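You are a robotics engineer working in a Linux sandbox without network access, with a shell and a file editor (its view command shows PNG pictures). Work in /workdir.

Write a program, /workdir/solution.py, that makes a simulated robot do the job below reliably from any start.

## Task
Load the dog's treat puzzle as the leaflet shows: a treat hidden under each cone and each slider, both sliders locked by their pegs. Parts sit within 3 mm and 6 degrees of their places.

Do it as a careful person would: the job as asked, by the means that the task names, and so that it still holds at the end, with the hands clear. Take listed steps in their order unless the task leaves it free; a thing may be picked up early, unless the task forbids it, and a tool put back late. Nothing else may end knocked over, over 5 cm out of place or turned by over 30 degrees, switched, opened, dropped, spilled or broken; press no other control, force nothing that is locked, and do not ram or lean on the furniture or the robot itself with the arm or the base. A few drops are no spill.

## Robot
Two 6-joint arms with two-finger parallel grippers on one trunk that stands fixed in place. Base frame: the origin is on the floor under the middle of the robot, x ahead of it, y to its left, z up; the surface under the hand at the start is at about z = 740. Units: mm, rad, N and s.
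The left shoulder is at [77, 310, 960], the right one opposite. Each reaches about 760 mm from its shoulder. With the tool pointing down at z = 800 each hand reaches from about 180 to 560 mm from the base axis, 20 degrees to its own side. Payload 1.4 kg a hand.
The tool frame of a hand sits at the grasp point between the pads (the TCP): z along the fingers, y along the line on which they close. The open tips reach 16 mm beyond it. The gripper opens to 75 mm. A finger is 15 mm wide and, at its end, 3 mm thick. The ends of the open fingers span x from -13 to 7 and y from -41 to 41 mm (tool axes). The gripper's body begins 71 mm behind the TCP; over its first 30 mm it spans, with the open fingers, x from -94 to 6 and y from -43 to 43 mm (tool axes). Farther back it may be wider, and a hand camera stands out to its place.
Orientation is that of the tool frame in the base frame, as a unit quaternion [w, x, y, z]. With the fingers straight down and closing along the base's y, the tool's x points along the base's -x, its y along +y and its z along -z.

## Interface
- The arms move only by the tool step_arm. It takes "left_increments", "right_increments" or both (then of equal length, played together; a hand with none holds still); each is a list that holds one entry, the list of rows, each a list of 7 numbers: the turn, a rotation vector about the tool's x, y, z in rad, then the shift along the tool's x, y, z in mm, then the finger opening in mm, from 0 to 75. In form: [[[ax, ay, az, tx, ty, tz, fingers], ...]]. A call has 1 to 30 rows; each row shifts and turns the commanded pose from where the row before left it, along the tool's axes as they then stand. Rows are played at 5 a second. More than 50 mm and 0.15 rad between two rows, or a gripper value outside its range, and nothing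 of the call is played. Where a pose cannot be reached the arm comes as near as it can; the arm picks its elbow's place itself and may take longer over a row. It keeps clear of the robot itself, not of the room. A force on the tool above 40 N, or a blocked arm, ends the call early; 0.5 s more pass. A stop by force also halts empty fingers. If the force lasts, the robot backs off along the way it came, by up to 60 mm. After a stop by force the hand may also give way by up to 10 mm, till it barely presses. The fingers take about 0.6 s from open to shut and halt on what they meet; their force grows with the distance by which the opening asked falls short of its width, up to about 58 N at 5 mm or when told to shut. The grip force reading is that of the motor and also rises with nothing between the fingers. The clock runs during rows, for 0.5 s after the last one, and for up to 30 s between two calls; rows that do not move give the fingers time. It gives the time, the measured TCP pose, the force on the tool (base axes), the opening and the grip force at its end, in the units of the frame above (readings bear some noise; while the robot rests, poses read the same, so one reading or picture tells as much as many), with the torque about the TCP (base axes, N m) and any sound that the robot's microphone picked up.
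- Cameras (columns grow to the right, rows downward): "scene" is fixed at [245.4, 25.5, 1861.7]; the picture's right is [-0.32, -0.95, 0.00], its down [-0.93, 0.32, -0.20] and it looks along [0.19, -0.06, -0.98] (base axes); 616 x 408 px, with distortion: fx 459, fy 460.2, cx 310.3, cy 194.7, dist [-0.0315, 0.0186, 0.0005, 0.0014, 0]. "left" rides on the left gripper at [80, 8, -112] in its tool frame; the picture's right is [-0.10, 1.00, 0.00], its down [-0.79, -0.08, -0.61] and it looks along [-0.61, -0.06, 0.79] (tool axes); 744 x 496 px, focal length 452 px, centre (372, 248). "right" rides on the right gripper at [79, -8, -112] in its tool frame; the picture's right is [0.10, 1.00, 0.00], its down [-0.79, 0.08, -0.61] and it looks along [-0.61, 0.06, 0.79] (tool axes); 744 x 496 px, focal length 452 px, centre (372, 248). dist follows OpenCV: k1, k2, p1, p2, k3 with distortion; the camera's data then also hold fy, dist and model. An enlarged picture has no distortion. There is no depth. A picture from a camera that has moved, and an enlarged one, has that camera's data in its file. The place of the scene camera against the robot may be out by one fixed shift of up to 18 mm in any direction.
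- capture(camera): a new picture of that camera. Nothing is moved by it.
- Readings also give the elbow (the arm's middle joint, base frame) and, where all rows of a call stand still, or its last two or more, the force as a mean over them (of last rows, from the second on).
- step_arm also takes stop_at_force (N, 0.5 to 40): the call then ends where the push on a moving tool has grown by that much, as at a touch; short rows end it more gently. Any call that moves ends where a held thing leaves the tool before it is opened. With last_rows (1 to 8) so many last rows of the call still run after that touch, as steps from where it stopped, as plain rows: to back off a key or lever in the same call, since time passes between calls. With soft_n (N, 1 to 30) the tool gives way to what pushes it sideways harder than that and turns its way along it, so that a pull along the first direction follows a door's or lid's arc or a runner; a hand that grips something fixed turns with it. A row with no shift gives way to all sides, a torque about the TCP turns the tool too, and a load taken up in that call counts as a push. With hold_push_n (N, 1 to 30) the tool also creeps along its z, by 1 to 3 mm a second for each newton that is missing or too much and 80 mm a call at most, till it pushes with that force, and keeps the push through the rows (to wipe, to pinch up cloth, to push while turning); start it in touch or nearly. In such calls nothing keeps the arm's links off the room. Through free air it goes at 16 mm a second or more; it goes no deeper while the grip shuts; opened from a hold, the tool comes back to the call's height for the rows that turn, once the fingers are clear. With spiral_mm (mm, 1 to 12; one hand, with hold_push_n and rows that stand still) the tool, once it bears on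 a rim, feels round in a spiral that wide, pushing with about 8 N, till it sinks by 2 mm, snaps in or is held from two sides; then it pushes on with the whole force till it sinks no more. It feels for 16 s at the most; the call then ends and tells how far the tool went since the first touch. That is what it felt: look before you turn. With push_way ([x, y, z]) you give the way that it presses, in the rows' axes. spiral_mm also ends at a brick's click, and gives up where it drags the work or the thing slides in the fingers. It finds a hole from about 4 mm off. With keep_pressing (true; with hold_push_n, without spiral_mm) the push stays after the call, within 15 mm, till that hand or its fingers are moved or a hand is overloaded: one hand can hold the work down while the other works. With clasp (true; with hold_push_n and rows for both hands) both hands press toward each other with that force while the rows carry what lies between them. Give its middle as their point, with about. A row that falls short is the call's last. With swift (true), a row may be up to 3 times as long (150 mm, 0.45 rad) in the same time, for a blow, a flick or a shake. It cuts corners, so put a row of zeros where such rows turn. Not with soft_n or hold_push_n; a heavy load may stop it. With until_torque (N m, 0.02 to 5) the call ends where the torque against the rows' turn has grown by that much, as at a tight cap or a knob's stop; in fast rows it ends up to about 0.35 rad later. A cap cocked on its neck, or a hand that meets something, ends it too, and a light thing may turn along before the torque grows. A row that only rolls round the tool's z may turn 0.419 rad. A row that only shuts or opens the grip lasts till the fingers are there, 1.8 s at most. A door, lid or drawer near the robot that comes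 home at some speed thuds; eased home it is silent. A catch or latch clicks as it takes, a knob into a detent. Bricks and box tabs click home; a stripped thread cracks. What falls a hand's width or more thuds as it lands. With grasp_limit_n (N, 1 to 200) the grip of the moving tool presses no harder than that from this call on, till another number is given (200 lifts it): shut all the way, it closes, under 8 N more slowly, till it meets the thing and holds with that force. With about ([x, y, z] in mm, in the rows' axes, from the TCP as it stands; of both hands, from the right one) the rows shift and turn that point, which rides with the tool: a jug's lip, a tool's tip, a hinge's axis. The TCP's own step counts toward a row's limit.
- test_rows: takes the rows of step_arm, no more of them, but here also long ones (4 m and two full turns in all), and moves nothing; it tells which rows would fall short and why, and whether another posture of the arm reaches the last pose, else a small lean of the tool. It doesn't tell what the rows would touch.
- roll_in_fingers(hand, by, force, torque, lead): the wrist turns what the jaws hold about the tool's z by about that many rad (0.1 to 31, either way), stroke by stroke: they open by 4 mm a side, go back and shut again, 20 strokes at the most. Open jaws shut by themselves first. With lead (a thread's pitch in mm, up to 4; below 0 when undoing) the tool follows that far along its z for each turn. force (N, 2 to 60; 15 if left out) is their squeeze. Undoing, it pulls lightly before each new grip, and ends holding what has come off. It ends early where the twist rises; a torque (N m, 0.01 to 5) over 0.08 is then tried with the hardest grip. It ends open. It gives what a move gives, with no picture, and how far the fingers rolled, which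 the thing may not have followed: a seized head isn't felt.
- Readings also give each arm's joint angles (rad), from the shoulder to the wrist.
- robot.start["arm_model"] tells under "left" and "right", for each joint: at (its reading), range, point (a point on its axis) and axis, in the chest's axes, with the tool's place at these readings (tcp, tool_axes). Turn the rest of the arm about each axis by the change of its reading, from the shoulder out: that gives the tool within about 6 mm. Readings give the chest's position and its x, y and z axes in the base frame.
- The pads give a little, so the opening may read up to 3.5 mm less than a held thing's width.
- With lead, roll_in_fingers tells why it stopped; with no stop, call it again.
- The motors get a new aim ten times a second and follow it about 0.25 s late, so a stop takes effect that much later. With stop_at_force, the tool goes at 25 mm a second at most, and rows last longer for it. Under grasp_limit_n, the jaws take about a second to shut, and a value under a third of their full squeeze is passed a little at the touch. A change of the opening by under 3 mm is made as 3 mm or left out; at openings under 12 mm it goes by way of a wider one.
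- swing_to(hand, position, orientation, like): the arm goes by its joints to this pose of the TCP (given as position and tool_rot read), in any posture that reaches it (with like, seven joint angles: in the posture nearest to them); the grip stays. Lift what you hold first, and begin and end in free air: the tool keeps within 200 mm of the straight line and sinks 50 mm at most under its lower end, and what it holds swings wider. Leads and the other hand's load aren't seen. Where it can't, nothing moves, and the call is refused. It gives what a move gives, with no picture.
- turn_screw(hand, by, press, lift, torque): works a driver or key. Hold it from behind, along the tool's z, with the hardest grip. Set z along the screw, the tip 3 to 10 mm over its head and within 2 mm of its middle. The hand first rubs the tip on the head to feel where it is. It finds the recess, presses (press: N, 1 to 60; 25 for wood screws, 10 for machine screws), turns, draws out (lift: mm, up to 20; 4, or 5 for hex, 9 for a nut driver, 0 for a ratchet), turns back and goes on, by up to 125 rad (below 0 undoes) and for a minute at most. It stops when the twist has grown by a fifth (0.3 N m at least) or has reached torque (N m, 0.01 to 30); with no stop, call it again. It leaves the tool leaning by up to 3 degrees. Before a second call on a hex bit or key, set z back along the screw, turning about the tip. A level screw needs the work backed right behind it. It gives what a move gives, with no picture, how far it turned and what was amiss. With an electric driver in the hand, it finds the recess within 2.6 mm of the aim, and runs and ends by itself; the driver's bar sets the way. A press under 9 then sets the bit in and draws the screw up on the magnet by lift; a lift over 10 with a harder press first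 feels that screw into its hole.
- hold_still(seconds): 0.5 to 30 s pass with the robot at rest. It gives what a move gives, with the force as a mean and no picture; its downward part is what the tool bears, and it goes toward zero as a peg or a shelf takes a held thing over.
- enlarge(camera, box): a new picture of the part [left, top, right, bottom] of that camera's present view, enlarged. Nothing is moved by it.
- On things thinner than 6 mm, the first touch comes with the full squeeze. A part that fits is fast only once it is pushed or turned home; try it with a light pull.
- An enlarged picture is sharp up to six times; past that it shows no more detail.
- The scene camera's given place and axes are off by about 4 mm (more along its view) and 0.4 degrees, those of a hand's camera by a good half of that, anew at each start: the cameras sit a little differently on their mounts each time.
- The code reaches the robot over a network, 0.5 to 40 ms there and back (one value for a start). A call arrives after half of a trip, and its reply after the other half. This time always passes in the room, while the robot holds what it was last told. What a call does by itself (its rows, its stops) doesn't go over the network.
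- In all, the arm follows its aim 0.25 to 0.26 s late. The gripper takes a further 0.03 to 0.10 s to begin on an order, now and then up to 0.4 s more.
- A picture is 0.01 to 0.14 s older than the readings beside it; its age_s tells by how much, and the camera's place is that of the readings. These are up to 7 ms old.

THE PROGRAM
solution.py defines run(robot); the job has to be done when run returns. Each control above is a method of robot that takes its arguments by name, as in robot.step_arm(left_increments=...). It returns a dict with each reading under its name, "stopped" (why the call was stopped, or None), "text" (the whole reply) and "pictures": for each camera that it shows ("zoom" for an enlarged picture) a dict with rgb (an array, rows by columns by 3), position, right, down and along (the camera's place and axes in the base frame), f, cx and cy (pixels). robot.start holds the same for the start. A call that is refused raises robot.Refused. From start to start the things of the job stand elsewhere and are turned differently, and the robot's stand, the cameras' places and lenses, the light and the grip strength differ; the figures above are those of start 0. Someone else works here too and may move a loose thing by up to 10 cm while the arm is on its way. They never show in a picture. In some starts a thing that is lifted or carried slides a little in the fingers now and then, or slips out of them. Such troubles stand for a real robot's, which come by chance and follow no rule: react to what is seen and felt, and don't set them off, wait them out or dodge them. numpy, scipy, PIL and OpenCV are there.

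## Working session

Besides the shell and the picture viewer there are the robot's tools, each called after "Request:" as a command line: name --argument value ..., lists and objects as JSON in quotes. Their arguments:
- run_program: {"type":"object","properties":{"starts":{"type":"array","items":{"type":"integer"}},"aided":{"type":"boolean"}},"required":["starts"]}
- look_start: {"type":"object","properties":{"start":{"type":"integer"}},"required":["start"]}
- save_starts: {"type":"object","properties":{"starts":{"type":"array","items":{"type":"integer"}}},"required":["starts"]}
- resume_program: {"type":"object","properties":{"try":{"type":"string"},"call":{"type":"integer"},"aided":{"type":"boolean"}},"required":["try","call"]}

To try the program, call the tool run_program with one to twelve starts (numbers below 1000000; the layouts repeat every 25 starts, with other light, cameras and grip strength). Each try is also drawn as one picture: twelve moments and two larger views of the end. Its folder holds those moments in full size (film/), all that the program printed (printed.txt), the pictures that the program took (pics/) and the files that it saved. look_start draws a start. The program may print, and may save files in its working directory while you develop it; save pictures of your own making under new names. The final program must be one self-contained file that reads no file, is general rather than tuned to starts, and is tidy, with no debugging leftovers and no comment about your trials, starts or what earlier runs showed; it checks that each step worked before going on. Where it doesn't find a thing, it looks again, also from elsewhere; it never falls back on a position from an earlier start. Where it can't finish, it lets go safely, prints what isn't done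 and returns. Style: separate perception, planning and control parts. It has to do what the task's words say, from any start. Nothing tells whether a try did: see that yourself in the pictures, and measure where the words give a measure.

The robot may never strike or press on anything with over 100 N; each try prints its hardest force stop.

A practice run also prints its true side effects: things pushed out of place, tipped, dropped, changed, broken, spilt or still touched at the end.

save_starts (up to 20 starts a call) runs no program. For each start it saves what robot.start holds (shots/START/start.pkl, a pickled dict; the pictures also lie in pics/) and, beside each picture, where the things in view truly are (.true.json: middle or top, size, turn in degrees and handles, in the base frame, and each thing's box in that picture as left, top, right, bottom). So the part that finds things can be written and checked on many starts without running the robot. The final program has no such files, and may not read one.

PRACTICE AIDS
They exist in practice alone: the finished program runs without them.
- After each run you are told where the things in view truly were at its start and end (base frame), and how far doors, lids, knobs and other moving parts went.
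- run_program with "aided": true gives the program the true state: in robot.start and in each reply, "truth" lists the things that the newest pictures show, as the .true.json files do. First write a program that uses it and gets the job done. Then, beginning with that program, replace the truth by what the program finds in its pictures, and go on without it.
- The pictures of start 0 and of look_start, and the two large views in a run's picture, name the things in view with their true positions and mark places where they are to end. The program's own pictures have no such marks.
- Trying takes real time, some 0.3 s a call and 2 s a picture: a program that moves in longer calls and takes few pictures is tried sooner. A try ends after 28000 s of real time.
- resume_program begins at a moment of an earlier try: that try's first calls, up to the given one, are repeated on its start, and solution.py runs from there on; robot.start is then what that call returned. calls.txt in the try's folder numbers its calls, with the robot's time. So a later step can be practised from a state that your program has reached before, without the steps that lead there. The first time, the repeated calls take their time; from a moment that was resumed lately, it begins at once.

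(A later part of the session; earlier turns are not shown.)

```bash
cd /workdir/dev && cat src/30_perception.py src/32_scene.py
```

```text
# ---------------------------------------------------------------- perception: pictures

COLOURS = {"cone": (-20, 20, 0.3), "treat": (20, 48, 0.25), "wood": (46, 70, 0.17),
           "peg": (68, 95, 0.4), "slider": (-150, -100, 0.25)}


def camera_pose(picture):
    left, _, right = np.linalg.svd(np.stack([picture["right"], picture["down"], picture["along"]], 1))
    pose = moved(*picture["position"])
    pose[:3, :3] = left @ right
    return pose


def grown(mask, pixels):
    return cv2.dilate(mask.astype(np.uint8), cv2.getStructuringElement(cv2.MORPH_ELLIPSE, (2 * pixels + 1,) * 2)) > 0


def opened(mask, pixels):
    return grown(~grown(~mask, pixels), pixels)


class Lens:
    """A pinhole camera at a pose in the world."""

    def __init__(self, picture, pose):
        self.pose, self.focal = pose, float(picture["f"])
        self.centre = np.array([picture["cx"], picture["cy"]]) - 0.5
        self.size = np.array(picture["rgb"].shape[1::-1])

    @property
    def eye(self):
        return self.pose[:3, 3]

    def local(self, points):
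        return (points - self.eye) @ self.pose[:3, :3]

    def pixels(self, points):
        local = self.local(points)
        return local[..., :2] / np.maximum(local[..., 2:], 5) * self.focal + self.centre

    def rays(self, pixels):
        flat = (np.asarray(pixels, float) - self.centre) / self.focal
        return np.concatenate([flat, np.ones_like(flat[..., :1])], -1) @ self.pose[:3, :3].T

    def at_height(self, pixels, height):
        rays = self.rays(pixels)
        return self.eye + rays * ((height - self.eye[2]) / np.minimum(rays[..., 2:], -1e-3))

    def lookup(self, image, pixels, outside):
        column, row = np.moveaxis(np.rint(np.clip(pixels, -9, 9999)).astype(int), -1, 0)
        inside = (column >= 2) & (column < self.size[0] - 2) & (row >= 2) & (row < self.size[1] - 2)
        return np.where(inside, image[row * inside, column * inside], outside)

    def silhouette(self, pieces, pose):
        """Mask of the convex pieces when they stand at this pose."""
        mask = np.zeros(self.size[::-1], np.uint8)
        for piece in pieces:
            corners = np.clip(self.pixels(apply(pose, piece)), -4000, 4000)
            cv2.fillConvexPoly(mask, cv2.convexHull(np.rint(corners * 8).astype(np.int32)), 1, shift=3)
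        return mask > 0


class View(Lens):
    """A white-balanced picture with its colour classes and a mask of what is covered."""

    def __init__(self, picture, pose, white):
        super().__init__(picture, pose)
        balanced = (picture["rgb"].astype(np.float32) + 3) * np.float32(white.mean() / white)
        self.image = cv2.GaussianBlur(balanced, (0, 0), 0.9)
        red, green, blue = np.moveaxis(np.log(cv2.GaussianBlur(balanced, (0, 0), 1.2)), -1, 0)
        self.light = (red + green + blue) / 3
        self.warmth = red - blue
        self.saturation = np.hypot(red - green, green - blue)
        hue = np.degrees(np.arctan2(green - blue, red - green))
        self.colour = {name: (hue > low) & (hue < high) & (self.saturation > least)
                       for name, (low, high, least) in COLOURS.items()}
        self.covered = np.zeros(hue.shape, bool)
        self.board = None

    def shows(self, points):
        """Which of these points are not hidden by the board, if its pose in this view is known."""
        if self.board is None:
            return np.ones(len(points), bool)
        to_board = inverse(self.board)
        return BOARD.shown(apply(to_board, points), apply(to_board, [self.eye])[0])

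    def profiles(self, pixels, normals, reach):
        """Colours along short lines across the edges, at half-pixel steps."""
        steps = np.arange(-reach - 4, reach + 4.01, 0.5)
        lines = (pixels[:, None] + normals[:, None] * steps[:, None]).astype(np.float32)
        if not len(lines):
            return lines, np.zeros(lines.shape[:2] + (3,))
        colours = cv2.remap(self.image, lines[..., 0], lines[..., 1], cv2.INTER_CUBIC, borderMode=cv2.BORDER_REPLICATE)
        return lines, colours


def table_white(picture, pose):
    """The colour of the bare table in this picture, or None if too little of it shows."""
    lens = Lens(picture, pose)
    pixels = grid(range(4, lens.size[0], 8), range(4, lens.size[1], 8)).astype(int)
    colours = cv2.blur(picture["rgb"], (5, 5))[pixels[:, 1], pixels[:, 0]] + 3.0
    spots = lens.at_height(pixels, TABLE)[:, :2]
    grey = np.abs(np.log(colours / colours.mean(1, keepdims=True))).max(1) < 0.16
    usable = grey & in_work_area(spots) & (colours.min(1) > 85) & (colours.max(1) < 250)
    if usable.sum() < 200:
        return None
    colours = colours[usable]
    white = np.median(colours[colours.mean(1) >= np.median(colours.mean(1))], 0)
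    return white / white.mean()


# ---------------------------------------------------------------- perception: fitting edges

@dataclass
class Fit:
    pose: np.ndarray
    matched: int
    expected: int
    spread: np.ndarray

    @property
    def share(self):
        return self.matched / max(self.expected, 1)


def edge_normals(view, points, ways):
    pixels = view.pixels(points)
    tangent = unit(view.pixels(points + 0.1 * ways) - pixels)
    return pixels, np.stack([-tangent[:, 1], tangent[:, 0]], 1)


def strongest_peak(strength, allowed, reach, least):
    """Offset of the best peak on each profile, to a fraction of a pixel, and its strength (0 where there is none)."""
    offsets = np.linspace(-reach, reach, strength.shape[1])
    peak = np.zeros_like(allowed)
    peak[:, 1:-1] = (strength[:, 1:-1] >= strength[:, :-2]) & (strength[:, 1:-1] > strength[:, 2:])
    score = (allowed & peak & (strength > least)) * np.minimum(strength, 5 * least)
    score = score * np.exp(-0.5 * (offsets / (0.8 * reach)) ** 2)
    row, best = np.arange(len(score)), np.clip(score.argmax(1), 1, len(offsets) - 2)
    before, top, after = (strength[row, best + step] for step in (-1, 0, 1))
    offset = offsets[best] + 0.25 * (before - after) / np.minimum(before - 2 * top + after, -1e-6)
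    return np.where(score[row, best] > 0, offset, 0), np.where(score[row, best] > 0, top, 0)


def fit_edges(view, guess, match, reaches, doubt, start=None):
    """Moves a pose until its edges lie on those of the picture.

    match(view, pose, reach) gives the edge points, their normals in the picture, the offsets found and their
    weights; doubt holds the standard deviations of the guess, as turns and shifts in world axes.
    """
    pose, stiffness = guess if start is None else start, np.diag(np.asarray(doubt, float) ** -2)
    for reach in reaches:
        points, normals, offsets, weights = match(view, pose, reach)
        local = view.local(points)
        slope = np.column_stack([normals, -np.sum(normals * local[:, :2], 1) / local[:, 2]]) / local[:, 2:]
        slope = view.focal * slope @ view.pose[:3, :3].T
        jacobian = np.hstack([np.cross(points - pose[:3, 3], slope), slope])
        drift, change = change_between(guess, pose), np.zeros(6)
        for _ in range(4):
            trust = weights / (1 + ((offsets - jacobian @ change) / (0.25 * reach)) ** 2) ** 2 * (2 / reach) ** 2
            information = jacobian.T @ (jacobian * trust[:, None]) + stiffness
            change = np.linalg.solve(information, jacobian.T @ (trust * offsets) - stiffness @ drift)
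        pose = nudged(pose, change)
    matched = (weights > 0) & (np.abs(offsets - jacobian @ change) < 0.5 * reach)
    return Fit(pose, int(matched.sum()), len(matched), np.linalg.inv(information))


def board_edges(view, pose):
    """The board's edges that should show: points, pixels, normals towards the lower side, and which are outer."""
    shown = BOARD.shown(BOARD.points, apply(inverse(pose), [view.eye])[0])
    points, outward = apply(pose, BOARD.points[shown]), BOARD.outward[shown] @ pose[:3, :3].T
    pixels, normals = edge_normals(view, points, np.cross(pose[:3, 2], outward))
    normals *= np.sign(np.sum(normals * (view.pixels(points + 0.2 * outward) - pixels), 1))[:, None]
    return points, pixels, normals, BOARD.outer[shown]


def off_board(view):
    """Where the picture shows a finger or a part, so that it tells nothing about the board."""
    parts = np.any([view.colour[name] for name in ("cone", "treat", "peg", "slider")], 0)
    return grown(opened(parts, 2) | view.covered, 4)


def match_board(view, pose, reach, blocked):
    points, pixels, normals, outer = board_edges(view, pose)
    keep = ~view.lookup(blocked, pixels, True) & (view.local(points)[:, 2] > 20)
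    points, pixels, normals, outer = points[keep], pixels[keep], normals[keep], outer[keep, None]
    lines, colours = view.profiles(pixels, normals, reach)
    light, warmth = colours.mean(2), colours[..., 0] - colours[..., 2]
    level = (light[:, 3:-13] + light[:, 13:-3]) / 2 + 8
    darker, paler = ((values[:, 6:-10] - values[:, 10:-6]) / level for values in (light, warmth))
    wood = view.lookup(view.colour["wood"], lines, False)
    allowed = ~view.lookup(blocked, lines[:, 8:-8], True) & wood[:, 3:-13] & (outer | wood[:, 13:-3])
    strength = np.where(outer, np.maximum(paler, darker * (paler > 0)), darker)
    offsets, found = strongest_peak(strength, allowed, reach, 0.035)
    return points, normals, offsets, (found > 0) * 1.0


def fit_board(view, guess, doubt, reaches=(12, 8, 6, 4, 3, 2, 2)):
    return fit_edges(view, guess, partial(match_board, blocked=off_board(view)), reaches, doubt)


def search_board(view, guess):
    """A rough pose of the board for a hand camera that may point several degrees off."""
    usable, blocked = grown(view.colour["wood"], 2), off_board(view)
    distances = []
    for channel in (view.light, view.warmth):
        across, down = (cv2.Sobel(channel, cv2.CV_32F, *order) / -8 for order in ((1, 0), (0, 1)))
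        strong, way = (np.hypot(across, down) > 0.022) & usable & ~blocked, np.arctan2(down, across)
        for sector in range(12):
            edges = strong & (np.cos(way - sector * np.pi / 6) > 0.9)
            distances.append(cv2.distanceTransform((~edges).astype(np.uint8), cv2.DIST_L2, 3))
    distances = np.array(distances)
    points, pixels, normals, outer = board_edges(view, guess)
    near = np.flatnonzero(np.all((pixels > -60) & (pixels < view.size + 60), 1))[::3]
    layer = np.rint(np.arctan2(normals[near, 1], normals[near, 0]) / (np.pi / 6)).astype(int) % 12 + 12 * outer[near]
    random, scale = np.random.default_rng(0), np.array([0.05, 0.05, 0.04, 11, 11, 9])
    changes = random.normal(size=(4000, 6)) * scale
    for tolerance in (16, 12, 9, 7, 5, 4):
        turns = Rotation.from_rotvec(changes[:, :3]).as_matrix()
        seen = view.pixels(np.einsum("hij,nj->hni", turns, points[near] - view.eye) + view.eye + changes[:, None, 3:])
        column, row = np.moveaxis(np.clip(np.rint(seen).astype(int), 0, view.size - 1), -1, 0)
        score = np.where(view.lookup(blocked, seen, True), 0.3,
                         np.exp(-0.5 * (distances[layer, row, column] / tolerance) ** 2)).sum(1)
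        best = changes[np.argsort(-score)[:40]]
        first, second, third = best[random.integers(0, 40, (3, 900))]
        changes = np.vstack([best, first + (second - third) / 2 + random.normal(size=(900, 6)) * scale * 0.03])
    return nudged(moved(*view.eye), best[0]) @ moved(*-view.eye) @ guess


def part_edges(view, shape, pose):
    """A part's edges that should show: points, pixels, normals (outwards on the outline), and which are outline."""
    points, ways = shape.edges(apply(inverse(pose), [view.eye])[0])
    points = apply(pose, points)
    pixels, normals = edge_normals(view, points, ways @ pose[:3, :3].T)
    mask = view.silhouette(shape.pieces, pose)
    ahead, behind = (view.lookup(mask, pixels + step * normals, True) for step in (2.5, -2.5))
    normals[ahead & ~behind] *= -1
    keep = ~view.lookup(view.covered, pixels, True) & view.shows(points)
    return points[keep], pixels[keep], normals[keep], (ahead != behind)[keep]


def match_outline(view, pose, reach, shape, mask):
    points, pixels, normals, outline = part_edges(view, shape, pose)
    points, pixels, normals = points[outline], pixels[outline], normals[outline]
    lines, _ = view.profiles(pixels, normals, reach)
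    inside, free = view.lookup(mask, lines, False) * 1.0, ~view.lookup(view.covered, lines, True)
    strength = sum(inside[:, 8 - k:-8 - k] - inside[:, 8 + k:-8 + k] for k in (1, 3, 5, 7)) / 4
    offsets, found = strongest_peak(strength, free[:, :-16] & free[:, 16:], reach, 0.5)
    return points, normals, offsets, (found > 0) * 1.0


def match_creases(view, pose, reach, shape, mask):
    points, pixels, normals, outline = part_edges(view, shape, pose)
    lines, colours = view.profiles(pixels, normals, reach)
    inside, free = view.lookup(mask, lines, False), ~view.lookup(view.covered, lines, True)
    level = (colours[:, 3:-13] + colours[:, 13:-3]).mean(2) / 2 + 8
    strength = length(colours[:, 6:-10] - colours[:, 10:-6]) / level
    allowed = free[:, 4:-12] & free[:, 12:-4] & inside[:, :-16] & (outline[:, None] | inside[:, 16:])
    offsets, found = strongest_peak(strength, allowed, reach, 0.04)
    return points, normals, offsets, np.minimum(found / 0.12, 1) ** 2


def part_mask(view, shape):
    mask = view.colour[shape.name]
    if shape is TREAT:
        top = opened(mask, 1)
        mask = mask | (view.colour["cone"] & (view.saturation < 0.7) & grown(top, int(view.focal / 25)))
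    return opened(mask, 1) & ~view.covered


def fit_part(view, shape, guess, doubt):
    """Fits a part by its outline, then by its creases; its glossy walls fade, so the outline reads too small."""
    mask = part_mask(view, shape)
    scale = view.focal / view.local(guess[:3, 3])[2]
    reaches = [round(max(scale * mm, 5)) for mm in (8, 5, 3, 1.5, 1)]
    rough = fit_edges(view, guess, partial(match_outline, shape=shape, mask=mask), reaches, doubt).pose
    nearer = np.concatenate([np.zeros(3), unit(view.eye - rough[:3, 3])])
    starts = [guess] + [nudged(rough, nearer * mm) for mm in (0, 2, 4.5)]
    fits = [fit_edges(view, guess, partial(match_creases, shape=shape, mask=mask), (6, 4, 3, 2.5, 2), doubt, start)
            for start in starts]
    return max(fits, key=lambda fit: fit.matched)


def coverage(view, shape, pose):
    """How much of what should show of a part has its colour; None if too little of it should show."""
    inner = apply(pose, shape.corners * (0.7, 0.7, 0.9))
    pixels = view.pixels(inner[view.shows(inner)])
    pixels = pixels[~view.lookup(view.covered, pixels, True)]
    return view.lookup(part_mask(view, shape), pixels, False).mean() if len(pixels) > 12 else None


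def fingertip_shift(view, tool, opening):
    """How far the camera sits from its given place, in the tool frame; None if the tips do not stand out."""
    tips = apply(tool, [(5.5, side * opening / 2, TIP) for side in (1, -1)])
    pixels, reach = view.pixels(tips), view.focal / 22
    across = unit(pixels[0] - pixels[1])
    rows, columns = np.mgrid[:view.size[1], :view.size[0]]
    found = []
    for pixel, side in zip(pixels, (1, -1)):
        near = np.hypot(columns - pixel[0], rows - pixel[1]) < reach
        dark, bright = np.percentile(view.light[near], (4, 70))
        finger = opened(view.light < np.log((np.exp(dark) + np.exp(bright)) / 2), 1) & near
        if bright - dark < 0.45 or not 0.02 < finger.sum() / near.sum() < 0.55:
            return None
        spots = np.column_stack([columns[finger], rows[finger]])
        found.append(spots[np.argsort(spots @ (np.array([across[1], -across[0]]) * np.sign(across[0])
                                               - 0.7 * side * across))[-3:]].mean(0))
    squares = [np.eye(3) - np.outer(ray, ray) for ray in unit(view.rays(found))]
    eye = np.linalg.solve(sum(squares), sum(square @ tip for square, tip in zip(squares, tips)))
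    miss = max(length(square @ (tip - eye)) for square, tip in zip(squares, tips))
    return (eye - view.eye) @ tool[:3, :3] if miss < 0.8 and length(eye - view.eye) < 9 else None


def enlarged(robot, camera, lens, points):
    pixels = np.clip(lens.pixels(points), 0, lens.size)
    low, high = pixels.min(0), pixels.max(0)
    half = lens.size / 2 * np.clip(np.max((high - low) / lens.size), 1 / 6, 1)
    middle = np.clip((low + high) / 2, half, lens.size - half)
    box = [int(round(value)) for value in (*(middle - half), *(middle + half))]
    return robot.enlarge(camera=camera, box=box)["pictures"]["zoom"]


# ---------------------------------------------------------------- perception: finding things

def in_work_area(points):
    return np.all((points[..., :2] > WORK_LOW) & (points[..., :2] < WORK_HIGH), -1)


def mosaic(tiles):
    """Joins enlarged pictures of one camera into a single picture."""
    focal = max(tile["f"] for tile in tiles)
    spans = np.array([(np.array([(0, 0), tile["rgb"].shape[1::-1]]) - (tile["cx"], tile["cy"])) * focal / tile["f"]
                      for tile in tiles])
    low, high = spans[:, 0].min(0), spans[:, 1].max(0)
    canvas = np.zeros((*np.ceil(high - low).astype(int)[::-1], 3), np.uint8)
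    for tile, span in zip(tiles, spans):
        scale = focal / tile["f"]
        shift = span[0] - low + (scale - 1) / 2
        cv2.warpAffine(tile["rgb"], np.array([[scale, 0, shift[0]], [0, scale, shift[1]]]), canvas.shape[1::-1],
                       canvas, cv2.INTER_LINEAR, cv2.BORDER_TRANSPARENT)
    return dict(tiles[0], rgb=canvas, f=focal, cx=-low[0], cy=-low[1])


def find_leaflet(view):
    """Pose of the middle of the leaflet's front edge, from the coloured marks printed on it."""
    x, y, yaw = grid(np.arange(540, 860, 5), np.arange(-400, 250, 5), np.radians(np.arange(-21, 22, 3))).T
    poses = on_table(x, y, yaw)
    hits = sum(view.lookup(view.colour[name], view.pixels(apply(
        poses @ turned(Y, LEAFLET_LEAN), [(0, *mark) for mark in marks])), False).sum(1)
        for name, marks in LEAFLET_MARKS.items())
    best = hits == hits.max()
    return on_table(*(np.median(values[best]) for values in (x, y, yaw))) if hits.max() >= 9 else None


def blobs(mask, least):
    count, labels, stats, _ = cv2.connectedComponentsWithStats(mask.astype(np.uint8))
    return [labels == index for index in range(1, count) if stats[index, cv2.CC_STAT_AREA] >= least]


def best_silhouette(view, pieces, blob, rests):
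    """Of these resting poses, the one that covers a blob best when slid over it, and the share of it that is hit."""
    rows, columns = np.nonzero(blob)
    centre, middle = np.array([columns.mean(), rows.mean()]), np.vstack(pieces).mean(0, keepdims=True)
    window = copy.copy(view)
    corners = apply(rests[0], np.vstack(pieces))
    spot = view.at_height(centre, corners[:, 2].mean())
    half = int(1.3 * length(corners - corners.mean(0)).max() * view.focal / max(view.local(spot)[2], 80)) + 2
    window.centre, window.size = view.centre - centre + half, np.array([2 * half + 1] * 2)
    low, high = np.array([columns.min(), rows.min()]), np.array([columns.max(), rows.max()])
    worth = np.pad(np.where(blob, 1, np.where(view.covered, 0, -1)).astype(np.float32), half)
    worth = worth[low[1]:high[1] + 2 * half + 1, low[0]:high[0] + 2 * half + 1]
    results = []
    for rest in rests:
        anchor = apply(rest, middle)[0]
        template = window.silhouette(pieces, moved(*view.at_height(centre, anchor[2]) - anchor) @ rest)
        _, score, _, place = cv2.minMaxLoc(cv2.matchTemplate(worth, template.astype(np.float32), cv2.TM_CCORR))
        score *= 1 if lean(rest) < 0.1 else 0.9
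        results.append((score, moved(*view.at_height(low + place, anchor[2]) - anchor) @ rest))
    pose = max(results, key=lambda result: result[0])[1]
    outline = view.silhouette(pieces, pose)
    return pose, (outline & blob).sum() / max((outline & ~view.covered).sum(), 0.5 * outline.sum(), 1)


def find_board(view, doubt):
    """The board's fit anywhere in the work area, or None."""
    pixels = np.stack(np.meshgrid(*map(np.arange, view.size)), -1)
    wood = opened(view.colour["wood"] & ~view.covered & in_work_area(view.at_height(pixels, TABLE)), 2)
    fits = []
    for blob in sorted(blobs(wood, 3000), key=np.sum)[-2:]:
        pose, share = best_silhouette(view, BOARD.block.pieces, blob, on_table(0, 0, np.radians(np.arange(0, 180, 3))))
        if share > 0.35:
            fits += [fit_board(view, pose @ turned(Z, flip), doubt) for flip in (0, np.pi)]
    best = max(fits, key=lambda fit: fit.matched, default=None)
    return best if best and best.matched > 200 and best.share > 0.45 else None


def resting_poses(shape, height):
    """The ways in which a part can rest on a level surface at this height."""
    upright = turned(Z, np.radians(np.arange(0, 180, 6)) if shape is SLIDER else [0.0])
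    return list(raised(upright, height))


def find_things(view, shape, board):
    """All parts of a shape that show in the work area."""
    things, mask = [], part_mask(view, shape)
    bare = (view.saturation < 0.2) & (view.light > np.percentile(view.light, 90) - 0.9)
    queue = blobs(mask, 40)
    while queue:
        blob = queue.pop()
        centre = np.argwhere(blob).mean(0)[::-1]
        spot = view.at_height(centre, TABLE + shape.height / 2)
        size = 2 * shape.radius * shape.height * (view.focal / view.local(spot)[2]) ** 2
        if not in_work_area(spot) or not 0.3 * size < blob.sum() < 8 * size:
            continue
        over = view.at_height(centre, TABLE + BOARD.TOP + shape.height / 2)
        height = TABLE if board is None else TABLE + BOARD.TOP * (BOARD.surface(apply(inverse(board), [over]))[0] > 0)
        pose, share = best_silhouette(view, shape.pieces, blob, resting_poses(shape, height))
        outline = grown(view.silhouette(shape.pieces, pose), 2)
        ring = grown(outline, 4) & ~outline & ~view.covered
        if share > 0.62 and ring.any() and (bare | view.colour["wood"])[ring].mean() > 0.4:
            things.append(Thing(shape, pose))
            queue += blobs(blob & ~outline, 40)
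    return things


class SceneCamera:
    """The fixed camera, whose frame (set to the table's height) serves as the world frame."""

    def __init__(self, robot):
        self.robot, self.picture = robot, robot.start["pictures"]["scene"]
        self.pose = camera_pose(self.picture)
        white = table_white(self.picture, self.pose)
        self.white = np.ones(3) if white is None else white

    def look(self):
        """A view of the work area, put together from four enlarged pictures."""
        lens = Lens(self.picture, self.pose)
        corners = np.clip(lens.pixels(grid(*zip(WORK_LOW, WORK_HIGH), [TABLE, TABLE + 100])), 0, lens.size)
        low, high = corners.min(0), corners.max(0)
        size = lens.size * (np.max((high - low) / lens.size) / 2 + 0.025)
        origins = grid(*zip(np.clip(low, 0, lens.size - size), np.clip(high - size, 0, lens.size - size)))
        tiles = [self.robot.enlarge(camera="scene", box=[int(value) for value in (*origin, *(origin + size))])
                 for origin in origins]
        return View(mosaic([tile["pictures"]["zoom"] for tile in tiles]), self.pose, self.white)

    def look_closely(self, points):
        return View(enlarged(self.robot, "scene", Lens(self.picture, self.pose), points), self.pose, self.white)
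```

```bash
cd /workdir/dev && cat src/35_calibration.py src/40_planning.py src/50_arm.py
```

```text
# ---------------------------------------------------------------- perception: where the hands truly are

class Calibration:
    """Maps joint readings to true tool poses in the scene camera's frame, learnt from what the hand cameras see."""
    ARM_DOUBT = np.concatenate([np.radians([1.2, 2, 2, 3, 1.5, 3]), np.radians([0.7] * 6), [2.0] * 3])
    DOUBT = np.concatenate([ARM_DOUBT, ARM_DOUBT, [9.0, 9.0, 2.0]])

    def __init__(self):
        self.errors = np.zeros(len(self.DOUBT))
        self.sightings = {hand: [] for hand in SIDE}

    def _errors_of(self, hand, errors):
        own = errors[:15] if hand == "left" else errors[15:30]
        return own[:6], own[6:12], own[12:], errors[30:]

    def true_pose(self, hand, q, errors=None):
        offsets, sag, reach, frame = self._errors_of(hand, self.errors if errors is None else errors)
        pose = tool_pose(hand, q + offsets)
        pose[..., :3, 3] = (tool_pose(hand, q + offsets + sag) @ moved(*reach))[..., :3, 3] + frame
        return pose

    def true_joints(self, hand, pose):
        return joint_angles(hand, moved(*-self.errors[30:]) @ pose)

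    def read_joints(self, hand, pose):
        """The joint readings at which the tool truly has this pose."""
        offsets = self._errors_of(hand, self.errors)[0]
        aim = pose.copy()
        for _ in range(3):
            q = self.true_joints(hand, aim) - offsets
            aim[..., :3, 3] += pose[..., :3, 3] - self.true_pose(hand, q)[..., :3, 3]
        return q

    def learn(self, hand, q, seen, known, doubt):
        """Takes in points, as the hand saw them under the present mapping and as the scene camera knows them."""
        in_tool = apply(inverse(self.true_pose(hand, q)), seen)
        self.sightings[hand] += [np.concatenate([q, a, b, doubt]) for a, b in zip(in_tool, known)]
        tables = {name: np.array(rows) for name, rows in self.sightings.items() if rows}

        def misfit(scaled):
            gaps = [(apply(self.true_pose(name, rows[:, :6], scaled * self.DOUBT), rows[:, None, 6:9])[:, 0]
                     - rows[:, 9:12]) / rows[:, 12:] for name, rows in tables.items()]
            gaps = np.vstack(gaps).ravel()
            return np.concatenate([gaps / (1 + (gaps / 3) ** 2) ** 0.25, scaled])

        self.errors = least_squares(misfit, self.errors / self.DOUBT, max_nfev=15).x * self.DOUBT


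# ---------------------------------------------------------------- planning

TILTS, AZIMUTHS = np.radians(np.arange(-35, 61, 5)), np.radians(np.arange(0, 360, 10))
GRIP_POINT = np.array([-1.5, 0.0, 7.0])
EASY_ROOM = np.array([0.5, 0.5, 0.85, 0.6, 0.7, 0.6])
LEAST_ROOM = np.array([0.1, 0.1, 0.24, 0.14, 0.12, 0.06])
PICK_SLACK, RELEASE_SLACK = 20.0, 5.0
LOOK_BACK = 40.0
DETOUR_COST = 1.2


class World:
    """What stands where."""

    def __init__(self):
        self.board = self.leaflet = None
        self.loose, self.filled = [], set()

    def parts(self):
        return self.loose + [Thing(slot.shape, self.board @ slot.home) for slot in self.filled]

    def clearance(self, points, without=None, board=True):
        """For each set of points, the least distance from the things on the table and from the robot's platform."""
        solids = [(PLATFORM, np.eye(4))] + [(thing.shape, thing.pose) for thing in self.parts() if thing is not without]
        solids += [(BOARD.block, self.board)] * board + [(LEAFLET, self.leaflet)] * (self.leaflet is not None)
        distance = np.full(points.shape[:-1], 60.0)
        for solid, pose in solids:
            corners = apply(pose, np.vstack(solid.pieces))
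            near = np.all((points > corners.min(0) - 60) & (points < corners.max(0) + 60), -1)
            distance[near] = np.minimum(distance[near], solid.distance(apply(inverse(pose), points[near])))
        return distance.min(-1)


@dataclass
class Transfer:
    """One pick and place; the part goes into the slot, or with no slot onto the table at the spot."""
    cost: float
    hand: str
    thing: Thing
    grip: np.ndarray
    slot: Slot = None
    spot: np.ndarray = None


def straight(start, goal, count=12):
    change = change_between(start, goal)
    return np.array([nudged(start, change * share) for share in np.linspace(0, 1, count)])


def upright_grips(shape):
    """Tool poses in the part's frame, by tilt and azimuth."""
    tilt = TILTS[:, None]
    height = shape.tip_height + 9 * np.cos(tilt) + np.where(tilt > 0, 7, -5) * np.sin(tilt)
    return moved(0, 0, height) @ pointing(AZIMUTHS, tilt) @ moved(*-GRIP_POINT)


def spins(shape):
    """The turns about its own axis that leave a part looking the same."""
    return np.array([0, np.pi]) if shape is SLIDER else AZIMUTHS


def over_spins(shape, costs):
    """For each grip, the least cost over the turns that leave the part looking the same."""
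    steps = np.rint(spins(shape) / AZIMUTHS[1]).astype(int)
    return np.min([np.roll(costs, step, -1) for step in steps], 0)


def release_lift(tools):
    """How far above these poses, given in the board's frame, the opened fingers have to stay."""
    opening = TREAT.width + RELEASE_SLACK
    points = apply(tools, finger_points(opening, (0, 2, 4, 6, 8, 10, 12, 15, 19, 25, 35)))
    return np.maximum((BOARD.surface(points, 1.2) + 1.2 - points[..., 2]).max(-1), 0)


class Planner:
    """Chooses parts, hands, grips and paths."""

    def __init__(self, world, calibration):
        self.world, self.calibration = world, calibration

    def strain(self, hand, tools):
        """Grows as the joints near their limits or the elbow straightens; infinite beyond reach."""
        rooms = [np.minimum(q - JOINT_LOW, JOINT_HIGH - q)
                 for q in (self.calibration.read_joints(hand, tools), self.calibration.true_joints(hand, tools))]
        room = np.minimum(*rooms)
        return np.where(np.all(room > LEAST_ROOM, -1), 4 * np.sum(np.maximum(1 - room / EASY_ROOM, 0) ** 2, -1), np.inf)

    def effort(self, hand, tools, opening, without=None, at_board=False):
        """The cost of working at these tool poses: joint strain, tilt, and nearness to other things."""
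        cost = self.strain(hand, tools) + 0.3 * self.strain(hand, raised(tools, 35))
        usable = np.isfinite(cost)
        tools = tools[usable]
        body, tips = apply(tools, body_points(hand, opening)), apply(tools, tip_points(opening))
        room = np.min([self.world.clearance(body, without), body[..., 2].min(-1) - TABLE,
                       self.world.clearance(tips, without, board=not at_board)], 0)
        tilt = np.arctan2(-tools[:, 2, 0], -tools[:, 2, 2])
        cost[usable] += np.where(room > 3, 2 * np.maximum(1 - room / 20, 0) ** 2, np.inf) + 0.6 * (tilt - 0.25) ** 2
        return cost

    def pick_costs(self, hand, thing, grips):
        return self.effort(hand, thing.pose @ grips, thing.shape.width + PICK_SLACK, without=thing)

    def slot_costs(self, hand, slot, grips):
        opening = slot.shape.width + 2 * RELEASE_SLACK
        if slot.shape is TREAT:
            lift = release_lift(slot.home @ grips)
            return 0.06 * lift + self.effort(hand, self.world.board @ raised(slot.home @ grips, lift), opening, None, True)
        places = (slot.entry, slot.home) if slot.shape is SLIDER else (slot.home,)
        return np.max([self.effort(hand, self.world.board @ place @ grips, opening, None, True) for place in places], 0)

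    def free_spots(self, count, without=None):
        """Places on the table with room around them, the best first."""
        spots = grid(np.arange(270, 520, 30), np.arange(-330, 200, 30), [TABLE + 5])
        room = np.minimum(self.world.clearance(spots[:, None] + circle(45, 0, 8), without), 45)
        reach = np.max([length(spots[:, :2] - shoulder(hand)[:2]) for hand in SIDE], 0)
        merit, chosen = np.where(room > 8, room - np.maximum(reach - 420, 0) / 4, -np.inf), []
        while len(chosen) < count and np.isfinite(merit.max()):
            chosen.append(spots[merit.argmax()])
            merit[length(spots - chosen[-1]) < 80] = -np.inf
        return [on_table(x, y, 0) for x, y, _ in chosen]

    def next_transfer(self, shape):
        """The first move of the cheapest way to bring loose parts of this shape into their slots."""
        things = [thing for thing in self.world.loose if thing.shape is shape]
        slots = [slot for slot in SLOTS if slot.shape is shape and slot not in self.world.filled]
        grips, spots = upright_grips(shape), self.free_spots(3)
        picks = {(hand, thing): self.pick_costs(hand, thing, grips) for hand in SIDE for thing in things}
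        ends = {(hand, slot): over_spins(shape, self.slot_costs(hand, slot, grips)) for hand in SIDE for slot in slots}
        stops = [{hand: self.pick_costs(hand, Thing(shape, spot), grips) for hand in SIDE} for spot in spots]
        options = {}
        for thing, slot in itertools.product(things, slots):
            ways = [self._cheapest(picks[hand, thing] + ends[hand, slot], hand, thing, grips, slot=slot) for hand in SIDE]
            for (spot, stop), step in itertools.product(zip(spots, stops), range(18 if shape is SLIDER else 1)):
                stop = {hand: np.roll(costs, -step, -1) for hand, costs in stop.items()}
                onward = DETOUR_COST + min((stop[hand] + ends[hand, slot]).min() for hand in SIDE)
                ways += [self._cheapest(picks[hand, thing] + over_spins(shape, stop[hand]) + onward, hand, thing, grips,
                                        spot=spot @ turned(Z, AZIMUTHS[step])) for hand in SIDE]
            options[thing, slot] = min(ways, key=lambda way: way.cost)
        if not options:
            return None
        costs = np.array([[min(options[thing, slot].cost, 100) for slot in slots] for thing in things])
        best = min((options[things[i], slots[j]] for i, j in zip(*linear_sum_assignment(costs))), key=lambda way: way.cost)
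        return best if np.isfinite(best.cost) else None

    @staticmethod
    def _cheapest(costs, hand, thing, grips, **target):
        index = np.unravel_index(costs.argmin(), costs.shape)
        return Transfer(costs[index], hand, thing, grips[index], **target)

    def best_spin(self, costs, shape):
        if not np.isfinite(costs.min()):
            raise Setback(f"the {shape.name} cannot be put there as it is held")
        return turned(Z, spins(shape)[costs.argmin()])

    def route(self, hand, start, goal, points):
        """Joint readings from one tool pose up, across and down to another, clear of everything."""
        to_joints = partial(self.calibration.read_joints, hand)
        best = (-np.inf, None)
        for lift, swing in itertools.product((0, 20, 40, 65, 95, 130), (False, True)):
            height = min(start[2, 3], goal[2, 3]) + lift
            tops = [raised(pose, max(height - pose[2, 3], 0)) for pose in (start, goal)]
            across = np.linspace(*to_joints(np.array(tops)), 30) if swing else to_joints(straight(*tops, 30))
            room = np.minimum(across - JOINT_LOW, JOINT_HIGH - across)
            if np.all(room > 0.9 * np.minimum(EASY_ROOM / 2, np.minimum(room[0], room[-1]))) and np.all(room > LEAST_ROOM / 2):
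                gap = self.world.clearance(apply(self.calibration.true_pose(hand, across), points)).min()
                if gap > best[0] + 2:
                    best = gap, np.vstack([to_joints(straight(start, tops[0])), across, to_joints(straight(tops[1], goal))])
                if gap > 18:
                    break
        if best[0] < 4:
            raise Setback("no clear way for the hand")
        return best[1]

    def parking_poses(self, hand, eye):
        """Poses at the robot's side, those first in which the arm hides least of the work area from the eye."""
        def hiding(swing):
            pose = moved(*shoulder(hand)[:2], 1000) @ turned(Z, swing) @ moved(250, 0, 0) @ pointing(0, 0)
            *_, elbow, wrist, tool = link_poses(hand, joint_angles(hand, pose))
            points = np.vstack([along(elbow[:3, 3], wrist[:3, 3], 30), apply(tool, body_points(hand, WIDE_OPEN))])
            shadow = eye + (points - eye) * ((TABLE - eye[2]) / (points[:, 2:] - eye[2]))
            return in_work_area(shadow - (30, 0, 0)).mean() + 0.02 * abs(swing), pose

        return [pose for _, pose in sorted(map(hiding, SIDE[hand] * np.radians([30, 60, 90])), key=lambda pair: pair[0])]

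    def board_views(self, hand):
        """Three differing tool poses from which a hand's camera sees the board."""
        offset = self.world.board[:2, 3] - shoulder(hand)[:2]
        frame = moved(*shoulder(hand)[:2], TABLE) @ turned(Z, np.arctan2(offset[1], offset[0]))
        return [frame @ moved(min(length(offset) - back, 420 + 180 * tilt), side, height) @ pointing(yaw, tilt)
                for back, side, height, yaw, tilt in ((130, 0, 150, 0, 0), (140, 50, 125, -0.3, 0.2), (110, -50, 110, 0.3, 0.4))]


# ---------------------------------------------------------------- control: one arm

class Arm:
    """Moves one arm to true poses and looks through its camera."""

    def __init__(self, robot, hand, calibration):
        self.robot, self.hand, self.calibration = robot, hand, calibration
        self.reply = robot.start
        self.command = self.reading
        self.opening = WIDE_OPEN
        self.mount = inverse(self.reading) @ camera_pose(robot.start["pictures"][hand])
        self.whites = []

    def read(self, name):
        return self.reply[f"{self.hand}_{name}"]

    @property
    def reading(self):
        pose = moved(*self.read("position"))
        pose[:3, :3] = Rotation.from_quat(np.roll(self.read("tool_rot"), -1)).as_matrix()
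        return pose

    @property
    def joints(self):
        return joint_angles(self.hand, self.reading)

    @property
    def pose(self):
        return self.calibration.true_pose(self.hand, self.joints)

    def play(self, commands, **options):
        """Plays one row for each commanded pose; tells whether all of them ran."""
        for first in range(0, len(commands), 30):
            rows = []
            for command in commands[first:first + 30]:
                step = inverse(self.command) @ command
                row = [*Rotation.from_matrix(step[:3, :3]).as_rotvec(), *step[:3, 3], self.opening]
                rows.append([float(value) for value in row])
                self.command = command
            self.reply = self.robot.step_arm(**{f"{self.hand}_increments": [rows]}, **options)
            if self.reply["stopped"]:
                self.command = self.reading
                return False
        return True

    def wait(self, rows=2, **options):
        return self.play([self.command] * rows, **options)

    def set_opening(self, opening, **options):
        self.opening = float(opening)
        return self.wait(3, **options)

    def follow(self, path, stride=25.0, rest=0, **options):
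        """Goes along a path of joint readings, more slowly where the elbow is nearly straight."""
        poses = tool_pose(self.hand, path)
        stretch = 1 / np.sin(np.maximum(path[:, 2] - ELBOW_KINK, 0.1) / 2)
        turns = Rotation.from_matrix(np.swapaxes(poses[1:, :3, :3], 1, 2) @ poses[:-1, :3, :3]).magnitude()
        effort = np.max([length(np.diff(poses[:, :3, 3], axis=0)) / stride, turns / 0.09,
                         np.abs(np.diff(path, axis=0)).max(1) / 0.11, np.abs(np.diff(stretch)) / 0.15], 0)
        effort = np.concatenate([[0], np.cumsum(effort + 1e-9)])
        count = int(effort[-1]) + 1
        marks = np.append(np.arange(0.5, count), [count] * (1 + rest)) * effort[-1] / count
        rows = np.stack([np.interp(marks, effort, column) for column in path.T], 1)
        return self.play(list(tool_pose(self.hand, rows)), **options)

    def move(self, goal, stride=10.0, rest=1, **options):
        """Goes straight to a true pose."""
        return self.follow(self.calibration.read_joints(self.hand, straight(self.pose, goal)), stride, rest, **options)

    def view(self, picture):
        pose = self.pose @ self.mount
        view = View(picture, pose, np.median(self.whites, 0) if self.whites else np.ones(3))
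        fingers = [np.vstack([finger_corners(self.read("width"), side, depth) for depth in (0, 70)]) for side in (1, -1)]
        body = grid([-94, 8], [-70, 70], [-52, -70])
        view.covered = grown(view.silhouette(fingers + [body], self.pose), int(view.focal / 110))
        return view

    def look(self):
        picture = self.robot.capture(camera=self.hand)["pictures"][self.hand]
        white = table_white(picture, self.pose @ self.mount)
        if white is not None:
            self.whites.append(white)
        return self.view(picture)

    def look_closely(self, points):
        """An enlarged view that holds these points."""
        lens = Lens(self.robot.start["pictures"][self.hand], self.pose @ self.mount)
        return self.view(enlarged(self.robot, self.hand, lens, points))
```

```bash
cd /workdir/dev && cat e1.py dbg.py mont.py t3.py t4.py
```

```text
from dbg import *
import time
def run(robot):
    cal=Calibration();arms={h:Arm(robot,h,cal) for h in SIDE};log={}
    def swing(a,goal,**k): return a.follow(np.linspace(a.joints,cal.read_joints(a.hand,goal),20),**k)
    for h,a in arms.items(): swing(a,moved(200,520*SIDE[h],1000)@pointing(.8*SIDE[h],0))
    c=robot.capture(camera='scene');truth=c['truth'];log['truth']=truth
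    log['tiles']=[robot.enlarge(camera='scene',box=b)['pictures']['zoom'] for b in ([0,0,616,408],[0,0,324,215],[292,0,616,215],[0,193,324,408],[292,193,616,408])]
    def T(name,i=0):
        t=[t for t in robot.capture(camera='scene')['truth'] if name in t['name'] and t['centre'][1]<(900 if name=='board' else -200)][i];return on_table(*t['centre'][:2],np.radians(t['yaw']))
    P={n:T(n) for n in ('cone','peg','slider','treat','board')};B=P['board']
    log['fing']=[]
    for h in ('left','right'):
        a=arms[h];s=shoulder(h);yaw=np.arctan2(*(B[:2,3]-s[:2])[::-1]);d=np.array([np.cos(yaw),np.sin(yaw)])
        for k,(back,side,z,tilt,dy) in enumerate(((130,0,890,0,0),(150,50,850,.25,-.3),(120,-60,840,.45,.35))):
            r=min(length(B[:2,3]-s[:2])-back,440+tilt*150);p=s[:2]+d*r+side*np.array([-d[1],d[0]])
            swing(a,moved(*p,z)@pointing(yaw+dy,tilt),rest=4);v=a.look()
            g=search_board(v,B);f=fit_board(v,g,[.05]*3+[20]*3)
            if f.share<.5: B=T('board');g=search_board(v,B);f=fit_board(v,g,[.05]*3+[20]*3)
            print(h,k,f.matched,f.expected,change_between(B,f.pose)*[57,57,57,1,1,1])
            cv2.imwrite(f'b_{h}{k}.png',draw_board(v,f.pose))
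            if f.share>.5: cal.learn(h,a.joints,apply(f.pose,BOARD.outline),apply(B,BOARD.outline),[2,2,.7])
        swing(a,moved(330,250*SIDE[h],900)@pointing(-.2*SIDE[h],0),rest=2)
        for w in (75,40,10):
            a.set_opening(w);v=a.look()
            for side in ((1,),(-1,)) if w>50 else ((1,-1),):
                pts=np.vstack([finger_corners(w,q,d) for q in side for d in (-6,25)])
                lens=Lens(robot.start['pictures'][h],a.pose@a.mount)
                log['fing'].append((h,a.read('width'),side,a.mount.copy(),enlarged(robot,h,lens,apply(a.pose,pts))))
        a.set_opening(75)
        if h=='left': swing(a,moved(200,520,1000)@pointing(.8,0))
    print(cal.errors*np.r_[[57]*12,[1]*3,[57]*12,[1]*6])
    log['side']=[]
    for n in ('treat','peg','cone','slider'):
        G=P[n];sh=SH[n];yaw=np.arctan2(*(G[:2,3]-s[:2])[::-1]);d=np.array([np.cos(yaw),np.sin(yaw),0])
        for tilt,z,back in ((.2,75,45),(.55,60,50),(.85,{'treat':30}.get(n,42),50)):
            if n=='slider' and tilt<.5: back=110
            goal=moved(*(G[:3,3]-back*d+z*UP))@pointing(yaw,tilt)
            a.move(raised(a.pose,max(0,860-a.pose[2,3])),15);swing(a,raised(goal,860-goal[2,3]));a.move(goal,rest=6)
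            a.look();pts=apply(G,sh.corners*1.25);lens=Lens(robot.start['pictures'][h],a.pose@a.mount);pic=enlarged(robot,h,lens,pts);v=a.view(pic)
            f=fit_part(v,sh,G,[.01,.01,.1,8,8,8],(60,40,24,14,8,5,4,3,2.5));print(n,f.matched,f.expected,change_between(G,f.pose)*[57,57,57,1,1,1])
            log['side'].append((n,pic,v.pose,np.median(a.whites,0),v.covered,f.pose,G))
    a.move(raised(a.pose,80),15)
    swing(a,moved(480,-200,860)@pointing(.2,.3),rest=2)
    for ax in (0,1,2):
        o=[];r0=a.reading;c0=a.command
        for k in (.3,.6,.9,1.2,1.5,2,3,4,3.5,3,2.5,2,1.5,1,0,-1,-2,0):
            a.play([moved(*np.eye(3)[ax]*k)@c0]*2);o.append((a.reading-r0)[:3,3])
        print(ax,np.array(o).T.round(1))
    pickle.dump(log,open('log.pkl','wb'))
from sol import *
import pickle
np.set_printoptions(precision=2,suppress=True,linewidth=170)
def bgr(view): return np.ascontiguousarray(np.clip(255*(view.image[...,::-1]/255.)**.75,0,255).astype(np.uint8))
def dots(im,px,col,r=16):
    for p in px:
        if np.abs(p).max()<3000: cv2.circle(im,tuple(np.rint(p*16).astype(int).tolist()),r,col,-1,cv2.LINE_AA,4)
    return im
def draw_part(view,shape,pose,im=None):
    im=bgr(view) if im is None else im
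    P,px,n,o=part_edges(view,shape,pose);dots(im,px[o],(0,255,0));return dots(im,px[~o],(255,255,0))
def draw_board(view,pose,im=None):
    im=bgr(view) if im is None else im
    P,px,n,o=board_edges(view,pose);return dots(im,px,(255,0,0))
def label(im,t): cv2.putText(im,t,(5,im.shape[0]-10),0,.7,(255,0,255),2);return im
SH={'treat':TREAT,'cone':CONE,'peg':PEG,'slider':SLIDER}
import cv2,numpy as np,sys,glob
def mont(ims,cols,out,size=None,gamma=1.):
    size=size or (ims[0].shape[1],ims[0].shape[0])
    ims=[cv2.resize(i,size,interpolation=cv2.INTER_AREA) for i in ims]
    while len(ims)%cols: ims.append(np.zeros_like(ims[0]))
    m=np.vstack([np.hstack(ims[i:i+cols]) for i in range(0,len(ims),cols)])
    if gamma!=1: m=(255*(m/255.)**gamma).astype(np.uint8)
    cv2.imwrite(out,m)
if __name__=='__main__':
    fs=sys.argv[4:]
    ims=[]
    for f in fs:
        im=cv2.imread(f); cv2.putText(im,f.split('/')[-1][:-4],(5,22),0,.7,(255,0,255),2); ims.append(im)
    w=int(sys.argv[3])
    mont(ims,int(sys.argv[2]),sys.argv[1],(w,int(w*ims[0].shape[0]/ims[0].shape[1])))
from dbg import *
from mont import mont
import json,time
ims=[]
def test(pic,truth,name):
    cp=camera_pose(pic);v=View(pic,cp,table_white(pic,cp));t0=time.time()
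    lf=find_leaflet(v);im=bgr(v)
    if lf is not None:
        v.covered=v.silhouette(LEAFLET.pieces,lf);im[v.covered]//=2
    t1=time.time();f=find_board(v,[.005,.005,.1,15,15,12]);t2=time.time()
    tb=[t for t in truth if 'board' in t['name']];s=f'{name} leaf {None if lf is None else (lf[:2,3],np.degrees(heading(lf)).round())}'
    if f and tb:
        s+=f' board {f.matched}/{f.expected} {change_between(on_table(*tb[0]["centre"][:2],np.radians(tb[0]["yaw"])),f.pose)*[57,57,57,1,1,1]}';draw_board(v,f.pose,im)
    print(s,round(t1-t0,1),round(t2-t1,1));o=[]
    for n,sh in SH.items():
        T=[t for t in truth if n in t['name']];F=find_things(v,sh,f and f.pose)
        o.append(f'{n} {len(F)}/{len(T)} '+' '.join('%.0f'%min([length(x.pose[:2,3]-t['centre'][:2]) for t in T]+[999]) for x in F))
        for x in F: draw_part(v,sh,x.pose,im)
    print('   ',' | '.join(o),round(time.time()-t2,1));ims.append(im)
L=pickle.load(open('../runs/010_start25/log.pkl','rb'));test(mosaic(L['tiles'][1:]),L['truth'],'m')
for st in range(12):
    p=dict(pickle.load(open(f'../shots/{st}/start.pkl','rb'))['pictures']['scene'])
    K=np.array([[p['f'],0,p['cx']],[0,p['fy'],p['cy']],[0,0,1]]);p.update(f=p['f']*1.9,cx=p['cx']*1.9,cy=p['cy']*1.9)
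    m=cv2.initUndistortRectifyMap(K,np.array(p['dist']),None,np.array([[p['f'],0,p['cx']],[0,p['f'],p['cy']],[0,0,1]]),(1170,775),cv2.CV_32FC1)
    p['rgb']=cv2.remap(p['rgb'],*m,cv2.INTER_CUBIC)
    test(p,json.load(open(f'../shots/{st}/pics/000_scene.true.json'))['things'],st)
mont(ims[:12],3,'/tmp/m.png',size=(640,424))
from dbg import *
import json,time,sys
def load(st):
    w=World()
    for t in json.load(open(f'../shots/{st}/pics/000_scene.true.json'))['things']:
        G=on_table(*t['centre'][:2],np.radians(t['yaw']));n=t['name'].split()[-1]
        if n=='board': w.board=G
        elif n in SH: w.loose.append(Thing(SH[n],G))
    lf={0:(730,-35,3),1:(685,0,6),2:(712,-255,3),3:(755,-2,0),4:(730,-95,-3),5:(650,-167,-3),6:(735,-167,2),7:(710,-170,0),8:(680,-95,3),9:(715,5,-3),10:(775,-47,0),11:(725,-140,3)}[st]
    w.leaflet=on_table(lf[0],lf[1],np.radians(lf[2]));return w
def tl(g): return int(round(np.degrees(np.arctan2(-g[2,0],-g[2,2]))))
if __name__=='__main__':
  for st in range(12):
    w=load(st);p=Planner(w,Calibration());o=[];t0=time.time()
    if w.board is None: print(st,'no board');continue
    for sh in SHAPES:
        for k in range(12):
            t=p.next_transfer(sh)
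            if t is None: break
            o.append(f"{sh.name[0]}{t.hand[0].upper()}{tl(t.grip)}{'' if t.slot else '*'}:{t.cost:.1f}"+(f"v{release_lift(t.slot.home@turned(Z,spins(sh))@t.grip)[p.slot_costs(t.hand,t.slot,turned(Z,spins(sh))@t.grip).argmin()]:.0f}" if sh is TREAT and t.slot else ''))
            w.loose.remove(t.thing)
            if t.slot: w.filled.add(t.slot)
            else: w.loose.append(Thing(sh,t.spot))
    print(st,len(w.filled),len(w.loose),' '.join(o),round(time.time()-t0))
```

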